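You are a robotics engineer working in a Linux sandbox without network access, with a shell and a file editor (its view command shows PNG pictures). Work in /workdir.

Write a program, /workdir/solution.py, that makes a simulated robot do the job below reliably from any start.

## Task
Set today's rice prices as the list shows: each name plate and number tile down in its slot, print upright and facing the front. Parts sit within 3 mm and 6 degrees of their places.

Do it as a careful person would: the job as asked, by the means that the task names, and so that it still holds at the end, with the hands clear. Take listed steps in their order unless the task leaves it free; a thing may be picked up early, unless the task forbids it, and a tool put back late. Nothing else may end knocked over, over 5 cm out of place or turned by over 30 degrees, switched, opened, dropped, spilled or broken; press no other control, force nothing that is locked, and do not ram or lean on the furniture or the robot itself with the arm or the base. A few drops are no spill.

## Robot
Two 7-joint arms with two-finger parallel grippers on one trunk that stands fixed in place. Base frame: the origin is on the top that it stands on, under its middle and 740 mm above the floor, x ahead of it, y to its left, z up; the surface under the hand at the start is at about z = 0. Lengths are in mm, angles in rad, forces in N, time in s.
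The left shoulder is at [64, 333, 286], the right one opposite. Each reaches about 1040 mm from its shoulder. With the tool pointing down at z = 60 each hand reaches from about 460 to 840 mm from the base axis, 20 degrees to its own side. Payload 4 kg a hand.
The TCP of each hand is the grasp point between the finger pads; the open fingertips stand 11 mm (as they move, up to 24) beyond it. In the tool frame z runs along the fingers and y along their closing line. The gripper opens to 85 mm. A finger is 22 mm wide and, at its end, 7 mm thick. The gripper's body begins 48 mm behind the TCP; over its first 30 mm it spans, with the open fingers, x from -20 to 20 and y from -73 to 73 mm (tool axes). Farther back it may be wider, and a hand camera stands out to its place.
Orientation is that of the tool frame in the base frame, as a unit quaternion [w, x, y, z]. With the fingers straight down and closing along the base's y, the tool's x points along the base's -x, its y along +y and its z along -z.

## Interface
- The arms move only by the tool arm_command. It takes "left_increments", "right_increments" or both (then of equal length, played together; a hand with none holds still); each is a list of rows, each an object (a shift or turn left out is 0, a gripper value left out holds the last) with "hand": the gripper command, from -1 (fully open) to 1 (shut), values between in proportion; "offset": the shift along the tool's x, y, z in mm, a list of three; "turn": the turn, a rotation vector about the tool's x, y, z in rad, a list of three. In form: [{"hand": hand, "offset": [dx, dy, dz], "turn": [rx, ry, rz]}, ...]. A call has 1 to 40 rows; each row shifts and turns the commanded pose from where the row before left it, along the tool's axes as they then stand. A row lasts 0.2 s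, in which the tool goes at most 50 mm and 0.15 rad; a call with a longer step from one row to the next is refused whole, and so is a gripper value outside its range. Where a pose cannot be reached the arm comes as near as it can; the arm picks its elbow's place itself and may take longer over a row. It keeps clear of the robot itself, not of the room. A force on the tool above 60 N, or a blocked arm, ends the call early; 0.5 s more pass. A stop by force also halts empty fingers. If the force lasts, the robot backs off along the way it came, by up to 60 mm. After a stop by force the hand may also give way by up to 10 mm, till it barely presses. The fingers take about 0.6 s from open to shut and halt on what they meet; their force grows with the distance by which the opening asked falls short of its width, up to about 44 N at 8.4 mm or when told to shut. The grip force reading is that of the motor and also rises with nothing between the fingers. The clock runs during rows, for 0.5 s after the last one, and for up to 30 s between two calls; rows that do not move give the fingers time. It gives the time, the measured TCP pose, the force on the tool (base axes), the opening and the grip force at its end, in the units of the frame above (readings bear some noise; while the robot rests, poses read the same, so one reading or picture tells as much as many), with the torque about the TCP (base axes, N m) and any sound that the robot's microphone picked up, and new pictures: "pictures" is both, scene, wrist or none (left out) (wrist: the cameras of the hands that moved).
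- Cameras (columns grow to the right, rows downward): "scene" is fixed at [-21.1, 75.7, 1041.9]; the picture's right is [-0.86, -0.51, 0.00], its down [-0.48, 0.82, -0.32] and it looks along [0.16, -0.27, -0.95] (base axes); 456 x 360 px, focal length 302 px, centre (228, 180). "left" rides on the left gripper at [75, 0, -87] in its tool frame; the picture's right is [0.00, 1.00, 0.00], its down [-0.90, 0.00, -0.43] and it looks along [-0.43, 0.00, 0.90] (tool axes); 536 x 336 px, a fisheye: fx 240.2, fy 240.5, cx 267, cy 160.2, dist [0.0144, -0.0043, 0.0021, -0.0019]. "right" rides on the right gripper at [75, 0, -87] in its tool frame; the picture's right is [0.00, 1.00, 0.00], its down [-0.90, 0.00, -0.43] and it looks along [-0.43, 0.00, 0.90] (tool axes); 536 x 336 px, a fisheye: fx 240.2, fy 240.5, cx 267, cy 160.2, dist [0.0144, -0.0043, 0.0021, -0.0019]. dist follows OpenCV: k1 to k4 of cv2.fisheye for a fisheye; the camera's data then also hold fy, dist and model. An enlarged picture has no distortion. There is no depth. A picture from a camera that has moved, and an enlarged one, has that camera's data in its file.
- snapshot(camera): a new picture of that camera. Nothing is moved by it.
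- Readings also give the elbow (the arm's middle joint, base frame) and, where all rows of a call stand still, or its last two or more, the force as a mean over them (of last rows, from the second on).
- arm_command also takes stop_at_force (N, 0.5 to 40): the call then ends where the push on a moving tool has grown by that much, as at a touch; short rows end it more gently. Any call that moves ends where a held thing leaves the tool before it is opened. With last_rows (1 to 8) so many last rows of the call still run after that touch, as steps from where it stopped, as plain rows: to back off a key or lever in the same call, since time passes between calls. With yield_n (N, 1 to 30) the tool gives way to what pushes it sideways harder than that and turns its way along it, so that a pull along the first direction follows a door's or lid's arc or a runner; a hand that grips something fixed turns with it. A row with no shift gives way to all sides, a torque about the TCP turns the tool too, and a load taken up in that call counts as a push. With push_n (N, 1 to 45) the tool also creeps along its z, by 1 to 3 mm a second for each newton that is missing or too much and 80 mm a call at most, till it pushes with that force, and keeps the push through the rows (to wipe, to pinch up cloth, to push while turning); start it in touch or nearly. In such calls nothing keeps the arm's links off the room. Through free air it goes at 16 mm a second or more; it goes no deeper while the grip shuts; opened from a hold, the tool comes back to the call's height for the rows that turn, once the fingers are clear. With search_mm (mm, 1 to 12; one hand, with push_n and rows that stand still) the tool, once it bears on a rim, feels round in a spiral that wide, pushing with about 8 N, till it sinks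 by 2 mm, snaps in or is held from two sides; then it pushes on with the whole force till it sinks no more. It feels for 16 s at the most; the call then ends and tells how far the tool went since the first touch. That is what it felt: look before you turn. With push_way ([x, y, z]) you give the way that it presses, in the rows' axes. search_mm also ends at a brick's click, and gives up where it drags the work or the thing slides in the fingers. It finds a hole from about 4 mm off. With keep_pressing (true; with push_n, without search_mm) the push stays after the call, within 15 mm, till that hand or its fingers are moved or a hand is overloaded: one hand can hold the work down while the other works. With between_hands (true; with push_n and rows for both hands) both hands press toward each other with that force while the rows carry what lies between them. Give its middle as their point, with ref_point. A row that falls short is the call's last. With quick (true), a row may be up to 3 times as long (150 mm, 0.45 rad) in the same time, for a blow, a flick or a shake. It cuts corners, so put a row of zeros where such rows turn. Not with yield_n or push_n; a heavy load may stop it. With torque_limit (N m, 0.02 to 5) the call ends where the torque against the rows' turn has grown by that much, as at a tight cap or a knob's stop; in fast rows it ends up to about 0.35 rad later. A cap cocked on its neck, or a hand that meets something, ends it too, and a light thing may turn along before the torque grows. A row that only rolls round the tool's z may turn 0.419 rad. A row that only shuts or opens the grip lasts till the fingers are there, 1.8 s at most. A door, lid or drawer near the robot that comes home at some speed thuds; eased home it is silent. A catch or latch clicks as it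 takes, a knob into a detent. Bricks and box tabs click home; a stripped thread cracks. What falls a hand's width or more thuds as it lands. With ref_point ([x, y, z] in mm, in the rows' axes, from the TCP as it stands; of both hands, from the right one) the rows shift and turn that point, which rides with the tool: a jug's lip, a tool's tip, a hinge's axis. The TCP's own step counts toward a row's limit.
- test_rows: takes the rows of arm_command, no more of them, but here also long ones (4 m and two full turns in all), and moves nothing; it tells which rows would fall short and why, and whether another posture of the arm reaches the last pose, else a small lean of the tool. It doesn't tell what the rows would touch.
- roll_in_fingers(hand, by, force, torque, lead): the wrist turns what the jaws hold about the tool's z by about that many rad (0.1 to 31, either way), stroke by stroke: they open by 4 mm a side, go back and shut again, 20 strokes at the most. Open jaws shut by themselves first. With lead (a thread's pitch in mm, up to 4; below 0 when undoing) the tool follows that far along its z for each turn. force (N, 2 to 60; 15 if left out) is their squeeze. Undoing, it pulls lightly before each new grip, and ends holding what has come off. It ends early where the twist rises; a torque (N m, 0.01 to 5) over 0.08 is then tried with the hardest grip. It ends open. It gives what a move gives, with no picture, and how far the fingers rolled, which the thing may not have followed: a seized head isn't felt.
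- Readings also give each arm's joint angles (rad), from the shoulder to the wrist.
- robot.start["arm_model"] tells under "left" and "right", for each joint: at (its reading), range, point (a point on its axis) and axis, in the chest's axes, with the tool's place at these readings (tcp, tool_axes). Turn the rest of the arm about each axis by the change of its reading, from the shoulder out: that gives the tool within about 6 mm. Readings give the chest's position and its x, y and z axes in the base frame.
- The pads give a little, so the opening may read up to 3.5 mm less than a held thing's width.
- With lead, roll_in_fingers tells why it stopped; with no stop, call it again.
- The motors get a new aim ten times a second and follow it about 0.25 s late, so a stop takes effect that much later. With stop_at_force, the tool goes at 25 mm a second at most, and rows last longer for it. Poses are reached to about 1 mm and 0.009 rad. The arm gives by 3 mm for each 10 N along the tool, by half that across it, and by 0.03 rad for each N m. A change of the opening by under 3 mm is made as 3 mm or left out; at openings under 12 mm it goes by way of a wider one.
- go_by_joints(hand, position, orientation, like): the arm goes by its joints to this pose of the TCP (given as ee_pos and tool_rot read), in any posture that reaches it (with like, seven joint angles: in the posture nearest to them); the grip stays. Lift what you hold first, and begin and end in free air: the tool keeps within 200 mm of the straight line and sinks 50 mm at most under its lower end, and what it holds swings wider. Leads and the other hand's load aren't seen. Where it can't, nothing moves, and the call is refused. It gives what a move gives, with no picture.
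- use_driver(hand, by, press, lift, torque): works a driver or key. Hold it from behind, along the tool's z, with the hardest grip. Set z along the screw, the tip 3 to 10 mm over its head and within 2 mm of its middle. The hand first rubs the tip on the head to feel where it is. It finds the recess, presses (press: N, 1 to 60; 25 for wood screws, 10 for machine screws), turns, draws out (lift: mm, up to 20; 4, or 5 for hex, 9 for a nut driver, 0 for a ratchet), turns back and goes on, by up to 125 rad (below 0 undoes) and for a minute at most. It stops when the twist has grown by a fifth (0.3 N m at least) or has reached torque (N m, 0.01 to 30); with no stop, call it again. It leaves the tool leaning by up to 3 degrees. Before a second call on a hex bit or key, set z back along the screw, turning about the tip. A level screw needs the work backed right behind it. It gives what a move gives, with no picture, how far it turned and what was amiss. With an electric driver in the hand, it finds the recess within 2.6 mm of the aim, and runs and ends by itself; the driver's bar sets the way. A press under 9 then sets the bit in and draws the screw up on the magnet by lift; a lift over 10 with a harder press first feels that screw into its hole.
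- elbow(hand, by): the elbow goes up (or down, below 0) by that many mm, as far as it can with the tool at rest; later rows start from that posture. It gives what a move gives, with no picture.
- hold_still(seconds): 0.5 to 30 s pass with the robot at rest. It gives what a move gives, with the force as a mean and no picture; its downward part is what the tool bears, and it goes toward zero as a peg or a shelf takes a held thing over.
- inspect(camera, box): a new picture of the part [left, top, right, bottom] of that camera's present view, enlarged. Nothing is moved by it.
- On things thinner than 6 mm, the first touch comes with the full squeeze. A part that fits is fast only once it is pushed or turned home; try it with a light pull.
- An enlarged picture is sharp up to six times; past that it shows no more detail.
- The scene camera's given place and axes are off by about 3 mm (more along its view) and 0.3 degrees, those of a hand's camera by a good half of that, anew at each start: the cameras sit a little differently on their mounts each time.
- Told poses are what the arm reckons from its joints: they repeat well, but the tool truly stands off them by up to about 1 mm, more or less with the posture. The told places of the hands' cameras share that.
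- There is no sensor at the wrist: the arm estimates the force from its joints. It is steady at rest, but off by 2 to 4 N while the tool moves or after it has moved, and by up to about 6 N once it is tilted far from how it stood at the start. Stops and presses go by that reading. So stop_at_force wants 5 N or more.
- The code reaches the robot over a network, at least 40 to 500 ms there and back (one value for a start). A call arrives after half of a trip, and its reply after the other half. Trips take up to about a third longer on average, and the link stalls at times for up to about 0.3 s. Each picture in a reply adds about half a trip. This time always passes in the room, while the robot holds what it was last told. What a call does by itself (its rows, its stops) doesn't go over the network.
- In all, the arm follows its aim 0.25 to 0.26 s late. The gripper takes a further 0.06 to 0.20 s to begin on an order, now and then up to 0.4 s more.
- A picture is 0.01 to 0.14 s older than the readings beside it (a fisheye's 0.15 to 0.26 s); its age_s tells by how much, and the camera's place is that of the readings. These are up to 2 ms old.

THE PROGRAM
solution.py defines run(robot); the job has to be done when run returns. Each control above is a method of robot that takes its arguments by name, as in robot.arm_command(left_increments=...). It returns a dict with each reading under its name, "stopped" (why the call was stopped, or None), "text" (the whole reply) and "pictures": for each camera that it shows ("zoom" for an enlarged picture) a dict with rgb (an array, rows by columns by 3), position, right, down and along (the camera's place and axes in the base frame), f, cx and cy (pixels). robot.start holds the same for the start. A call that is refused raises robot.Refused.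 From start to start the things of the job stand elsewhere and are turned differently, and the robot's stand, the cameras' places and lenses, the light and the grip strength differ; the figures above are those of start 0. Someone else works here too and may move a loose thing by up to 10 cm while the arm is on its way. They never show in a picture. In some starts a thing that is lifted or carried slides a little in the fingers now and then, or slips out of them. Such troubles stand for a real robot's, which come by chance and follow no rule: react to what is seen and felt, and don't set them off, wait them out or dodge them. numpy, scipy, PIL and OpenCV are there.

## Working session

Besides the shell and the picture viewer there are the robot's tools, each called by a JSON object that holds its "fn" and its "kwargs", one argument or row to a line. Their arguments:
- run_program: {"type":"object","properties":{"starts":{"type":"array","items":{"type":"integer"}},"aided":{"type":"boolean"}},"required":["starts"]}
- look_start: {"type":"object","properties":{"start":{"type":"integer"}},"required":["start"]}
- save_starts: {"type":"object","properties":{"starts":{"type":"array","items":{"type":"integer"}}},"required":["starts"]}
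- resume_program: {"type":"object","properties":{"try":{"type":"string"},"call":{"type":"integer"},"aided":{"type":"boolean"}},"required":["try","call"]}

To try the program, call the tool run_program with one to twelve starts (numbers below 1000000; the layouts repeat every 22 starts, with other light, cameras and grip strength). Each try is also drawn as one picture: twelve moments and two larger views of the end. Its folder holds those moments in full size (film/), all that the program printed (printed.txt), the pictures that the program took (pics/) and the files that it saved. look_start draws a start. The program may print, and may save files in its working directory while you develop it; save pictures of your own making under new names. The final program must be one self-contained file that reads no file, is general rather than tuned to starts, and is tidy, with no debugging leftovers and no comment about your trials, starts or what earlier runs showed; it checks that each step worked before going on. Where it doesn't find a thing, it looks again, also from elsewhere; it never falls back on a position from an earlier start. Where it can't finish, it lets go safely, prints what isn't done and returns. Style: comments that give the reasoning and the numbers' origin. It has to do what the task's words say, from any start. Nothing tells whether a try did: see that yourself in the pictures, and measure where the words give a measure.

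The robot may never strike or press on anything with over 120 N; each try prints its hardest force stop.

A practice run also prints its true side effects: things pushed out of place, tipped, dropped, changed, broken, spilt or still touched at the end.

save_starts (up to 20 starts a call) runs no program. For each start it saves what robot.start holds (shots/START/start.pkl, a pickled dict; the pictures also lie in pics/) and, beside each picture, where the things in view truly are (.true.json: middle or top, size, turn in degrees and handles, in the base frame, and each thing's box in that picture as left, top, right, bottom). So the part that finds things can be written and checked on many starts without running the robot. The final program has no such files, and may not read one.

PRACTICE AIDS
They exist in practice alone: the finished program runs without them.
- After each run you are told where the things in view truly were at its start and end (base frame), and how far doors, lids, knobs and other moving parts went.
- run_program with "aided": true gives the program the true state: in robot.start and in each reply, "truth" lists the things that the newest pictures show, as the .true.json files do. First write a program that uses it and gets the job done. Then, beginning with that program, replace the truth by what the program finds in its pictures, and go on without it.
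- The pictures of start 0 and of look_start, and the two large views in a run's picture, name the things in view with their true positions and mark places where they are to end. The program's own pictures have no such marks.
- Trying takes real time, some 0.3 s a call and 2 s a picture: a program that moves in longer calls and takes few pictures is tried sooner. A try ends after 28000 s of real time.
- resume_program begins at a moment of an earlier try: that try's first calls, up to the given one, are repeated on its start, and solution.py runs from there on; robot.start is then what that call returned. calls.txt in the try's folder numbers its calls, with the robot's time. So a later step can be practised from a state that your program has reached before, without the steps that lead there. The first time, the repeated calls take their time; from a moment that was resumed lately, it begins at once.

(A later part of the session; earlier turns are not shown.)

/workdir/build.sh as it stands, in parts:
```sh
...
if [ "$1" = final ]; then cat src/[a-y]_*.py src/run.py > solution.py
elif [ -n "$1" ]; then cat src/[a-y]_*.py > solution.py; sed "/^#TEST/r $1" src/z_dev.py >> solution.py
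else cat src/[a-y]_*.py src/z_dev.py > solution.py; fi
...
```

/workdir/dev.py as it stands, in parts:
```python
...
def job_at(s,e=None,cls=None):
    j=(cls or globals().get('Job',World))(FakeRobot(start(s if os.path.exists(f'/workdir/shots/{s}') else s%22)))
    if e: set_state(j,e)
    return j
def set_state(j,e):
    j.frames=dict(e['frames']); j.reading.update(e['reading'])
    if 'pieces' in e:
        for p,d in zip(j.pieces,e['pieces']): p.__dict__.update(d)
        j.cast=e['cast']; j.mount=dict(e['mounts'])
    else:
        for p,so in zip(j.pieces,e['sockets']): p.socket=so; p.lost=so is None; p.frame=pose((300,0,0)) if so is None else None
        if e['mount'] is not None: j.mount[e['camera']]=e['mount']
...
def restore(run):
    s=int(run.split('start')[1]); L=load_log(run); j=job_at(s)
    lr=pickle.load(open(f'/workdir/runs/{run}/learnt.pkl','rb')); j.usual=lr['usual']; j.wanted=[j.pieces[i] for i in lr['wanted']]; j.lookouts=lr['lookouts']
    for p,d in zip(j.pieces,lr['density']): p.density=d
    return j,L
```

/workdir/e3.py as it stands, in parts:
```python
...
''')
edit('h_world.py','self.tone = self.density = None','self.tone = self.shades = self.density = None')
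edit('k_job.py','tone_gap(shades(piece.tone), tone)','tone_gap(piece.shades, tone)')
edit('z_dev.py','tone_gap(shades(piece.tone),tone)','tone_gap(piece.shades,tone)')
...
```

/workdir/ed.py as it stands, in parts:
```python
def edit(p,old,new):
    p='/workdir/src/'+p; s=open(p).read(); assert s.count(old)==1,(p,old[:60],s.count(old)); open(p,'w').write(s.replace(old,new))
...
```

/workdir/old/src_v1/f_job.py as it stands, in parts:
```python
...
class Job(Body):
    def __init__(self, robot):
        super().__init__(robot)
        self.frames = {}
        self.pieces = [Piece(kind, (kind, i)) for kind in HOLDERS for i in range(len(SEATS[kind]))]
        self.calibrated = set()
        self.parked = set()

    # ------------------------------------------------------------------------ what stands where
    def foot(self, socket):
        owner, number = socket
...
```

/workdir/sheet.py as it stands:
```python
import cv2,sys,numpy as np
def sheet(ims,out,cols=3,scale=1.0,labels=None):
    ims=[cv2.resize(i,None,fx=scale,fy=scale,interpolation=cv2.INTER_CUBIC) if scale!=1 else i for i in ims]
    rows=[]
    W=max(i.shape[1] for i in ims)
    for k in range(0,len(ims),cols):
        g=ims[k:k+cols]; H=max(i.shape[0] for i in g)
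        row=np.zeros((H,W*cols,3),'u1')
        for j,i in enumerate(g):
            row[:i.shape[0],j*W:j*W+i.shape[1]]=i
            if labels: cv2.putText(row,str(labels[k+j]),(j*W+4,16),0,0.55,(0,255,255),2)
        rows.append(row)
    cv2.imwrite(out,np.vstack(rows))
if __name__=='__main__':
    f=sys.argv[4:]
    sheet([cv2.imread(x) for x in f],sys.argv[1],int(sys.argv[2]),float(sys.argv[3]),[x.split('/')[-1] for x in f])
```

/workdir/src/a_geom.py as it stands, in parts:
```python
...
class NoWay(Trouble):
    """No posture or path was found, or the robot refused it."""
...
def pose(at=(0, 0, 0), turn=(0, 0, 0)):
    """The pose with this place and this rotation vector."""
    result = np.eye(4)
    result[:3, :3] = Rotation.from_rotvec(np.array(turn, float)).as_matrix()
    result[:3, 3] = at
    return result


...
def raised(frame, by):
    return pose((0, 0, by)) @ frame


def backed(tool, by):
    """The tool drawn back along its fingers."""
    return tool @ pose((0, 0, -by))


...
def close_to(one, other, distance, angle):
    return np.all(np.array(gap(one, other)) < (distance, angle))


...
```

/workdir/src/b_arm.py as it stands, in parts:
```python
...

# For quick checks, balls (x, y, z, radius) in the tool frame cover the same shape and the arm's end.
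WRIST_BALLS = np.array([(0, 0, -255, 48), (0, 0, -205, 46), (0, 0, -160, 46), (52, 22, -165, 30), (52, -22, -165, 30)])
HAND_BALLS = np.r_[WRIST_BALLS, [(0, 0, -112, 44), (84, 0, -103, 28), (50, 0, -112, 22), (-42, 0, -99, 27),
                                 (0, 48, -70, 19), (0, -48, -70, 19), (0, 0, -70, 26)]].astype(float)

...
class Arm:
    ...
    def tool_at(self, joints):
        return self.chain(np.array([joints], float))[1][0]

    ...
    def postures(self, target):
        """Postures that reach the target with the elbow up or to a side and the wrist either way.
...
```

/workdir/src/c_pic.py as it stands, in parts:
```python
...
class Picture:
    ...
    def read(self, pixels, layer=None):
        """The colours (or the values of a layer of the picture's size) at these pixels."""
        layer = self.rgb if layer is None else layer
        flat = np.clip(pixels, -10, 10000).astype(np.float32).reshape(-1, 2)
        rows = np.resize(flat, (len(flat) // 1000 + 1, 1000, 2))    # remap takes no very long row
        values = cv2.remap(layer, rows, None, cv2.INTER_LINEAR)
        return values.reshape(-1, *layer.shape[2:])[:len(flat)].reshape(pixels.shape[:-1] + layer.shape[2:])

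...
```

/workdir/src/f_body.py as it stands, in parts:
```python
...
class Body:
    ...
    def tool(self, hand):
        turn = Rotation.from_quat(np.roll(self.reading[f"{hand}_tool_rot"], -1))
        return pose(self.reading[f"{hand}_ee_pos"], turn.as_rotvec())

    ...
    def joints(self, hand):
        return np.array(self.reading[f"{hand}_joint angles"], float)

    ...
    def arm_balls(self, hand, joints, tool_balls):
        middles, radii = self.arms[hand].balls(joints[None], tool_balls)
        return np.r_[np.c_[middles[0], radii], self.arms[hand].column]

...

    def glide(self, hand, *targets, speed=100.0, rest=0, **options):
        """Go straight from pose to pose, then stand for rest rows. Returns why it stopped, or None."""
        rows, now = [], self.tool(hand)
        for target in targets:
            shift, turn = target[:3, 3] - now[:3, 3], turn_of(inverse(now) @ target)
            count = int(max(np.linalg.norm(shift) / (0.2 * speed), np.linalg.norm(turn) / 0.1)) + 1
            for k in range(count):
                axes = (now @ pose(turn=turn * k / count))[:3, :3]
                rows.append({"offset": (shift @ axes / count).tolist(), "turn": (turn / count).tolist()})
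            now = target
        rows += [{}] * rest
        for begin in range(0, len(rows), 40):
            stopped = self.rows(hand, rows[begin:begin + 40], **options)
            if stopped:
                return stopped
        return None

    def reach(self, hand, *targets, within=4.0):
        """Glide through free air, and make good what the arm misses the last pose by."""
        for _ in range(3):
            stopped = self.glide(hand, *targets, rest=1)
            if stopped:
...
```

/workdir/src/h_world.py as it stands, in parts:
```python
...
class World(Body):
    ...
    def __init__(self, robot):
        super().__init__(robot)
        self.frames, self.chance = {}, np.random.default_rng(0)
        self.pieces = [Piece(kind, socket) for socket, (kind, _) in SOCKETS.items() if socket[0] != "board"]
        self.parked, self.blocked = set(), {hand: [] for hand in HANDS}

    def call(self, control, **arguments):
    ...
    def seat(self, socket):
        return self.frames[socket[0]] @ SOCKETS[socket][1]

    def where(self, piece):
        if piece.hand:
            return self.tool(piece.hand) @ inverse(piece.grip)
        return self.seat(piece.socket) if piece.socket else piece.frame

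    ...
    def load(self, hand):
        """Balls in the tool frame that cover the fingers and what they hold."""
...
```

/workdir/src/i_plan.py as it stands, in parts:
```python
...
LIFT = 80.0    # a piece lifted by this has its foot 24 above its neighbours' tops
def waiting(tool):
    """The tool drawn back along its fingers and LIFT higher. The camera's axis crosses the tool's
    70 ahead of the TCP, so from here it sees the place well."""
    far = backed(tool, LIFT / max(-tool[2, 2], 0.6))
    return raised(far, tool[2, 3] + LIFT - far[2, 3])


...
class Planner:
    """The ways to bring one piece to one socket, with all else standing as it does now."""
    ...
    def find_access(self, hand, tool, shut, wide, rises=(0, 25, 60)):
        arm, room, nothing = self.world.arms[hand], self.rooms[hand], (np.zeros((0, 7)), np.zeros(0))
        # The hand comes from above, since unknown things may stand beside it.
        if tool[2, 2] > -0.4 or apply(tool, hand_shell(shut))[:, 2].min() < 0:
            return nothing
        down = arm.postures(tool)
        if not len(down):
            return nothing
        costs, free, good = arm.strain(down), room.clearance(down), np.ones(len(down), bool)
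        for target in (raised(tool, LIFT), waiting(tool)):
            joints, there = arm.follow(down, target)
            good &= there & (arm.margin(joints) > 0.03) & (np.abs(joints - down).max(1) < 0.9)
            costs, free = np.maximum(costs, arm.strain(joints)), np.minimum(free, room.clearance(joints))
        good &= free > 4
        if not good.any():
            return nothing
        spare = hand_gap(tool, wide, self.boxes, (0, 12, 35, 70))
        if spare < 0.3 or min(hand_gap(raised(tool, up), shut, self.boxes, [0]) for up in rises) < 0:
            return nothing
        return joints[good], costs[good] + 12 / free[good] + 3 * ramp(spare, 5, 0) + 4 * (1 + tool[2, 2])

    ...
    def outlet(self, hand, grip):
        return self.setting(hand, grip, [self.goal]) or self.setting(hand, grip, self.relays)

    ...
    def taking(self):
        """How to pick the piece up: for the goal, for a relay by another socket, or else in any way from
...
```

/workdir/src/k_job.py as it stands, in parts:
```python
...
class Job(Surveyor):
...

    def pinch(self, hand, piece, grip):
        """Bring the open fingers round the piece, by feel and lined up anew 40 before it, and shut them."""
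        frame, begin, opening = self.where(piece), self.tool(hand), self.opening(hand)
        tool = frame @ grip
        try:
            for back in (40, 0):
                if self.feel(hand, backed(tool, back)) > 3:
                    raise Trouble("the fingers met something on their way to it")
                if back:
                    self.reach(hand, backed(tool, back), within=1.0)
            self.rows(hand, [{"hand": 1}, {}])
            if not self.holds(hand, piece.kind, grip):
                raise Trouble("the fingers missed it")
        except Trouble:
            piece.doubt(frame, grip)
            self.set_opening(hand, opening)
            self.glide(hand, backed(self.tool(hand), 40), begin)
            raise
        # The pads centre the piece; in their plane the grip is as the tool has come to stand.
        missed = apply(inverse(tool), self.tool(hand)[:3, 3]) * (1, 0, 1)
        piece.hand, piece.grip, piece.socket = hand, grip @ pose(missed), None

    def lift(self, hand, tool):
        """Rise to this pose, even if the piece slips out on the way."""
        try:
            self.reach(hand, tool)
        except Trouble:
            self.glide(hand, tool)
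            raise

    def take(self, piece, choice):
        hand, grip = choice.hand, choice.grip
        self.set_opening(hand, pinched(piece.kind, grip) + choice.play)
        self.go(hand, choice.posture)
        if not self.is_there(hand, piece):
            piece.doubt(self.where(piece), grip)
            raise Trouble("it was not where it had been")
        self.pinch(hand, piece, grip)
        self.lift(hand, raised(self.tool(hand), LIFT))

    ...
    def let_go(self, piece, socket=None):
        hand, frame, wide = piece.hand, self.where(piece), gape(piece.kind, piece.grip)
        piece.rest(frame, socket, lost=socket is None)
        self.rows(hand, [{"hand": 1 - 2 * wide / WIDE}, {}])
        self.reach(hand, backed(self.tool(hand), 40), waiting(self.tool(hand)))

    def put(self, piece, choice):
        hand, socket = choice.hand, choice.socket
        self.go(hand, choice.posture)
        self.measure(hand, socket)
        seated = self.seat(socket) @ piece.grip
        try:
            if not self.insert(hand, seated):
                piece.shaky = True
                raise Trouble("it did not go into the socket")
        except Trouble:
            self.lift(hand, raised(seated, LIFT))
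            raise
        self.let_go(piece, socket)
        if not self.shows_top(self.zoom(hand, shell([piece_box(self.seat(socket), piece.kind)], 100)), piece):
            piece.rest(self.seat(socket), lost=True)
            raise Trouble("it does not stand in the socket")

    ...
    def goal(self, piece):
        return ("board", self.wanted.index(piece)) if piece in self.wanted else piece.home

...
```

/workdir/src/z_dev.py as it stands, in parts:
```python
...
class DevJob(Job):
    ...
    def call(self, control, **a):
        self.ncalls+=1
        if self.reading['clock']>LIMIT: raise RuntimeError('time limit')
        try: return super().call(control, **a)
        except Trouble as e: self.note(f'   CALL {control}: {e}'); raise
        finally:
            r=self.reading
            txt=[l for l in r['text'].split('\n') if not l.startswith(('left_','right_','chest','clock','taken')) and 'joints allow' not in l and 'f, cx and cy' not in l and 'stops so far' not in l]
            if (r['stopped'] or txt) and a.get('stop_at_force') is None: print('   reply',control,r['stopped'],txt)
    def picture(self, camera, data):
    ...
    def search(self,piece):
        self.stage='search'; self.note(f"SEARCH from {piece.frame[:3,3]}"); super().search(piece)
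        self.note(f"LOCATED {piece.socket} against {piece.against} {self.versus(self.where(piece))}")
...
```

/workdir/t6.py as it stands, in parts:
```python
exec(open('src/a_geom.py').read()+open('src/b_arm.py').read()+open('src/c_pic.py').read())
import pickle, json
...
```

```bash
cd /workdir && head -9 runs/035_start63/printed.txt | cut -c1-200; cat > t78.py <<'E'
from dev import *
import re
for run,pi,pr in (('033_start66',15,'034_start66'),('033_start63',19,'035_start63')):
    j,L=restore(run); set_state(j,L[pi]); 
    q=np.array(eval(re.search(r'left_joint angles: (.*)',open(f'runs/{pr}/printed.txt').read()).group(1)))
    for name,qq in (('wait',j.joints('left')),('stuck',q)):
        b=j.arm_balls('left',qq,HAND_BALLS)[:len(j.arms['left'].links)+len(HAND_BALLS)]
        o=j.arm_balls('right',j.joints('right'),HAND_BALLS)
        print(run,name,qq,j.arms['left'].tool_at(qq)[:3,3])
        for nm,B in (('mast',MAST_BALLS),('other',o)):
            d=cdist(b[:,:3],B[:,:3])-b[:,3:]-B[:,3]
            for i in np.argsort(d.min(1))[:3]: print('   ',nm,i,b[i].round(),(HAND_BALLS[i-11] if i>=11 else ''),B[d[i].argmin()].round(),d[i].min().round(1))
ims=[]
for d in ('034_start66','035_start63'):
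    ims.append(np.hstack([cv2.resize(cv2.imread(f'runs/{d}/left0.png'),(574,360)),cv2.imread(f'runs/{d}/scene0.png')]))
cv2.imwrite('view/a.png',np.vstack(ims))
E
OMP_NUM_THREADS=1 python t78.py
```

```text
clock: 233.2
left_ee_pos: [180.1, -391.0, 68.8]
left_tool_rot: [-0.187, -0.668, 0.697, -0.18]
left_ft_force: [-0.4, 1.3, -0.4]
left_wrist_torque: [-0.35, -0.09, -0.05]
left_gripper_width: 20.9
left_grasp_force: 0.2
left_joint angles: [1.326, 0.932, -0.044, 1.33, -0.265, 0.382, 0.492]
left_elbow: [146.9, 3.9, 536.9]
033_start66 wait [ 1.44  1.05  0.17  0.67 -0.22  1.28 -2.7 ] [ 174.11 -387.3   147.77]
    mast 4 [107.  27. 463.  60.]  [-80.   0. 415.  30.] 104.6
    mast 3 [ 99.  85. 429.  52.]  [-69.   0. 373.  30.] 114.1
    mast 5 [115. -30. 496.  66.]  [-91.   0. 457.  30.] 115.8
    other 21 [ 129. -367.  217.   19.] [  0. -48. -70.  19.] [  60. -330.  230.   55.] 5.5
    other 10 [ 189. -333.  454.   58.]  [  77. -347.  435.   50.] 6.5
    other 12 [ 180. -352.  350.   46.] [   0.    0. -205.   46.] [  68. -342.  369.   56.] 11.8
033_start66 stuck [ 1.44  1.06  0.17  0.67 -0.22  1.26 -2.7 ] [ 172.85 -389.29  138.19]
    mast 4 [106.  25. 459.  60.]  [-80.   0. 415.  30.] 103.2
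    mast 3 [ 99.  84. 426.  52.]  [-69.   0. 373.  30.] 112.4
    mast 5 [114. -33. 492.  66.]  [-91.   0. 457.  30.] 115.1
    other 10 [ 188. -335.  444.   58.]  [  77. -347.  435.   50.] 4.0
    other 21 [ 128. -368.  207.   19.] [  0. -48. -70.  19.] [  60. -330.  205.   52.] 6.9
    other 11 [ 180. -346.  389.   48.] [   0.    0. -255.   48.] [  68. -342.  369.   56.] 9.7
033_start63 wait [ 1.31  0.73 -0.03  1.46 -0.27  0.46  0.49] [ 182.29 -344.62  148.66]
    mast 4 [126. 103. 549.  60.]  [-103.    0.  499.   30.] 166.3
    mast 5 [138.  60. 599.  66.]  [-120.  -15.  820.  115.] 166.5
    mast 6 [150.   5. 559.  60.]  [-103.    0.  499.   30.] 170.3
    other 20 [ 136. -308.  209.   19.] [  0.  48. -70.  19.] [  60. -330.  230.   55.] 7.8
    other 14 [ 162. -307.  318.   30.] [  52.   22. -165.   30.] [  60. -330.  280.   60.] 20.9
    other 16 [ 184. -289.  246.   44.] [   0.    0. -112.   44.] [  60. -330.  255.   57.] 30.0
033_start63 stuck [ 1.33  0.93 -0.04  1.33 -0.27  0.38  0.49] [ 180.07 -391.63   69.67]
    mast 4 [134.  56. 497.  60.]  [-91.   0. 457.  30.] 145.6
    mast 3 [121. 108. 457.  52.]  [-80.   0. 415.  30.] 150.0
    mast 5 [147.   3. 537.  66.]  [-91.   0. 457.  30.] 155.6
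    other 20 [ 134. -354.  130.   19.] [  0.  48. -70.  19.] [  60. -330.  130.   47.] 11.3
    other 14 [ 159. -353.  238.   30.] [  52.   22. -165.   30.] [  60. -330.  255.   57.] 15.9
    other 13 [ 183. -311.  208.   46.] [   0.    0. -160.   46.] [  60. -330.  230.   55.] 26.0
```

View /workdir/view/a.png

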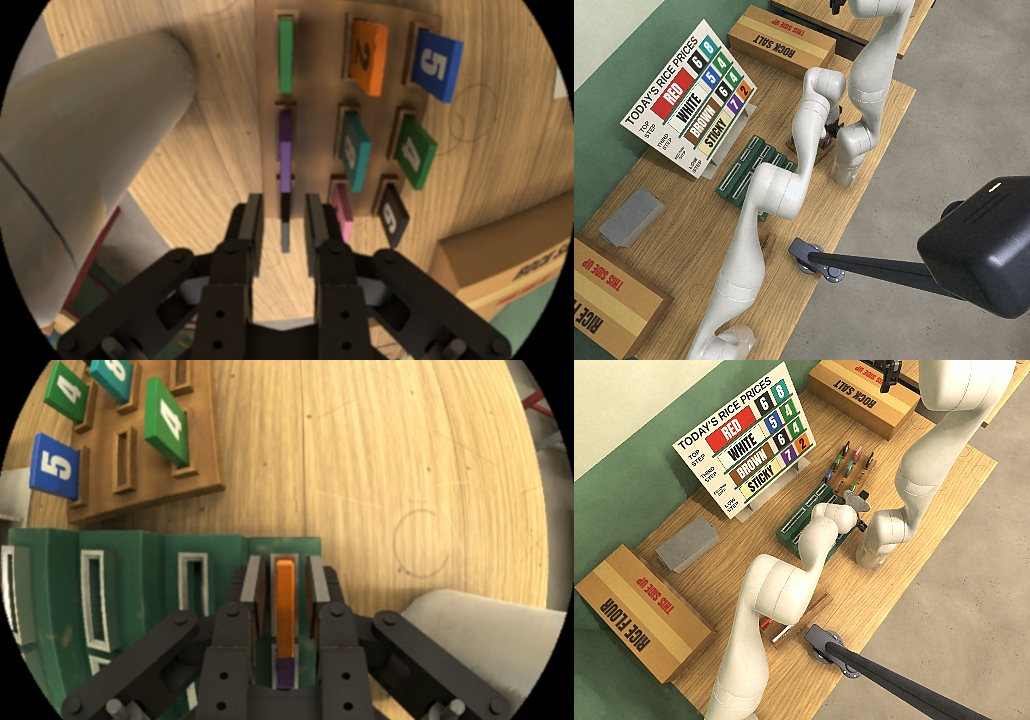

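```bash
cd /workdir && python - <<'E'
import pickle
S=pickle.load(open('surveys.pkl','rb'))
pickle.dump([(s[0],s[2]) for s in S],open('frames.pkl','wb'))
print(sorted({int(s[0].split('start')[1])%22 for s in S}))
E
cat > t79.py <<'E'
from dev import *
seen=set()
for run,fr in pickle.load(open('frames.pkl','rb'))[::-1]:
    s=int(run.split('start')[1])
    if s%22 in seen: continue
    seen.add(s%22)
    j=job_at(s); j.frames=dict(fr); j.wanted=[j.pieces[k+(4 if i%3 else 0)] for i,k in enumerate([1,1,3,3,8,7,0,6,0,2,2,4])]
    txt=f'{s%22:2d}: '
    for p in j.wanted:
        g=j.goal(p)
        for _ in range(3):
            pl=Planner(j,p,g); c=pl.taking()
            if not c: txt+='NONE '; p.socket=g; break
            o=pl.outlet(c.hand,c.grip); txt+=f'{c.hand[0]}{c.cost:.0f}'
            if not o: txt+='H '; p.socket=g; break
            p.socket=o.socket; txt+=' ' if p.socket==g else '>'
            if p.socket==g: break
    print(txt,flush=True)
E
(OMP_NUM_THREADS=1 python t79.py > a.txt &) ; sleep 5
cat > e4.py <<'E'
from ed import *
edit('b_arm.py',"(0, 48, -70, 19), (0, -48, -70, 19)","(0, 52, -62, 26), (0, -52, -62, 26)")
edit('b_arm.py',"""cover the same shape and the arm's end.
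""","""cover the same shape and the arm's end. The
# knuckles' are 15 too large, as the robot itself keeps them that far from its body.
""")
edit('f_body.py','''    def glide(self, hand, *targets, speed=100.0, rest=0, **options):
        """Go straight from pose to pose, then stand for rest rows. Returns why it stopped, or None."""
        rows, now''','''    def rows_through(self, hand, targets, speed):
        """Rows that go straight from pose to pose."""
        rows, now''')
edit('f_body.py','''            now = target
        rows += [{}] * rest
''','''            now = target
        return rows

    def can_glide(self, hand, *targets):
        """Whether the robot would go through these poses, tested every 10."""
        rows = self.rows_through(hand, targets, 50)[:40]
        return "fall short" not in self.call("test_rows", **{f"{hand}_increments": rows})["text"]

    def glide(self, hand, *targets, speed=100.0, rest=0, **options):
        """Go through these poses, then stand for rest rows. Returns why it stopped, or None."""
        rows = self.rows_through(hand, targets, speed) + [{}] * rest
''')
edit('h_world.py','''        self.parked, self.blocked = set(), {hand: [] for hand in HANDS}
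''','''        self.parked = set()
        self.blocked = {hand: [] for hand in HANDS}    # postures in which an arm has met something
        self.refused = {hand: [] for hand in HANDS}    # tool poses that the robot will not go to or leave
''')
edit('i_plan.py','''        down = arm.postures(tool)
        if not len(down):
''','''        down = arm.postures(tool)
        if not len(down) or any(close_to(refused, tool, 12, 0.1) for refused in self.world.refused[hand]):
''')
edit('k_job.py','''    def pinch(self''','''    def try_way(self, hand, tool):
        """Ask the robot whether it will bring the waiting hand to this pose and back, both along the fingers
        and straight up. A hand that got stuck down there could only leave through other pieces."""
        if not self.can_glide(hand, raised(tool, LIFT), tool, backed(tool, 40), waiting(tool)):
            self.refused[hand].append(tool)
            raise NoWay(f"the robot will not let the {hand} hand go there")

    def pinch(self''')
edit('k_job.py','''        self.pinch(hand, piece, grip)
        self.lift(''','''        self.try_way(hand, self.where(piece) @ grip)
        self.pinch(hand, piece, grip)
        self.lift(''')
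edit('k_job.py','''        seated = self.seat(socket) @ piece.grip
''','''        seated = self.seat(socket) @ piece.grip
        self.try_way(hand, seated)
''')
edit('k_job.py','''        self.reach(hand, backed(self.tool(hand), 40), waiting(self.tool(hand)))

''','''        try:
            self.reach(hand, backed(self.tool(hand), 40), waiting(self.tool(hand)))
        except Trouble:    # then back the way it came
            self.reach(hand, raised(self.tool(hand), LIFT))

''')
edit('z_dev.py',"if (r['stopped'] or txt) and a.get('stop_at_force') is None:","if (r['stopped'] or txt) and (a.get('stop_at_force') is None or txt) and txt!=['every row is in reach']:")
E
PYTHONPATH=/workdir python e4.py && ./build.sh && OMP_NUM_THREADS=1 python t79.py > b.txt; sleep 5; paste -d'\n' a.txt b.txt
```

```text
[0, 1, 2, 3, 4, 5, 6, 7, 8, 9, 10, 11, 12, 13, 14, 15, 16, 17, 18, 19]
11: l1 l4 l2 l1 r2 r2 r1 r1 l2 r1 r1 r1 
11: l1 l4 l2 l1 r2 r2 r1 r1 l2 r1 r1 r1 
10: l1 l4 l2 l1 r4 l3 r1 l2 l2 r1 r2 r2 
10: l1 l4 l2 l1 r4 l3 r1 l2 l2 r1 r2 r2 
 9: l1 l5 l2 l1 r5 l4 r1 l2 l3 r1 r2 r2 
 9: l1 l5 l3 l1 r5 l4 r1 l2 l3 r1 r2 r2 
 8: r1 l2 l1 r1 r3 l2 r1 l1 l1 r1 l2 l1 
 8: r1 l3 l1 r1 r3 l2 r1 l1 l1 r1 l2 l1 
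 7: r1 l2 l2 r1 r2 r2 r1 r1 l1 r1 l3 r2 
 7: r1 l2 l2 r1 r2 r2 r1 r1 l1 r1 l3 r2 
 6: l3 r8 l5 l1 r7 r5 r1 r3 r2 r1 r1 r1 
 6: l4 r8 l6 l1 r7 r5 r2 r3 r2 r1 r1 r1 
 5: l1 l5 r7 l1 r5 r6 r1 r2 l3 r1 r1 r1 
 5: l1 l5 r7 l1 r5 r6 r1 r2 l3 r1 r1 r1 
 4: l2 l5 l4 l1 r3 r5 r1 r1 l3 r1 r1 r1 
 4: l2 l5 l4 l1 r3 r5 r1 r1 l3 r1 r1 r1 
 3: l1 r8 l3 l1 l6 l3 r1 l2 r5 r1 r2 r1 
 3: l1 r8 l3 l1 l6 l3 r1 l2 r5 r1 r2 r1 
 2: r5 r5 r1 r5 r1 r1 l2 r1 r1 l1 l1 l1 
 2: r5 r6 r1 r5 r1 r1 l2 r1 r1 l1 l1 l1 
 1: l1 r4 l4 l1 r2 r3 r1 r1 r1 r1 r1 r1 
 1: l1 r4 l4 l1 r2 r3 r1 r1 r1 r1 r1 r1 
18: l1 l5 l3 l1 r5 r4 r1 r2 l3 r1 r1 r1 
18: l1 l5 l3 l1 r5 r4 r1 r2 r3 r1 r1 r1 
 0: r1 l3 l1 r0 l4 l2 r1 l1 l1 r1 l3 l1 
 0: r1 r8>l0 l1 r1 l4 l2 r1 l1 l3 r1 r4 l1 
19: l1 l6 l5 l1 r7 r5 l2 r3 r3 r1 r1 r1 
19: l2 l6 r6 l1 r7 r5 r3 r3 r3 r1 r1 r1 
17: l1 l4 l2 r1 r3 l4 r1 r2 l2 r1 r1 r1 
17: l1 l4 l2 r1 r3 l4 r1 r2 l2 r1 r1 r1 
15: r4 l5 l6 l1 r4 r6 r1 r2 l3 r1 r2 r1 
15: r4 l5 l6 l1 r4 r6 r1 r2 l3 r1 r2 r1 
12: l8>r3 r2 r1 r4 r1 r1 l6 r1 r3 l2 l1 l1 
12: l9>r4 r3 r1 r4 r1 r1 l6 r1 r7 l2 l1 l1 
16: l1 l4 l2 l1 r3 r4 r1 r1 l2 r1 r1 r1 
16: l1 l4 l2 l1 r3 r4 r1 r1 l2 r1 r1 r1 
14: l1 l4 l2 l1 r2 r3 r1 r1 r2 r1 r1 r1 
14: l1 l4 l2 l1 r2 r3 r1 r1 r2 r1 r1 r1 
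13: r4 r2 r1 r4 r1 r1 l3 r1 l1 l1 l1 l1 
13: r4 r2 r1 r4 r1 r1 l3 r1 l1 l1 l1 l1 
```

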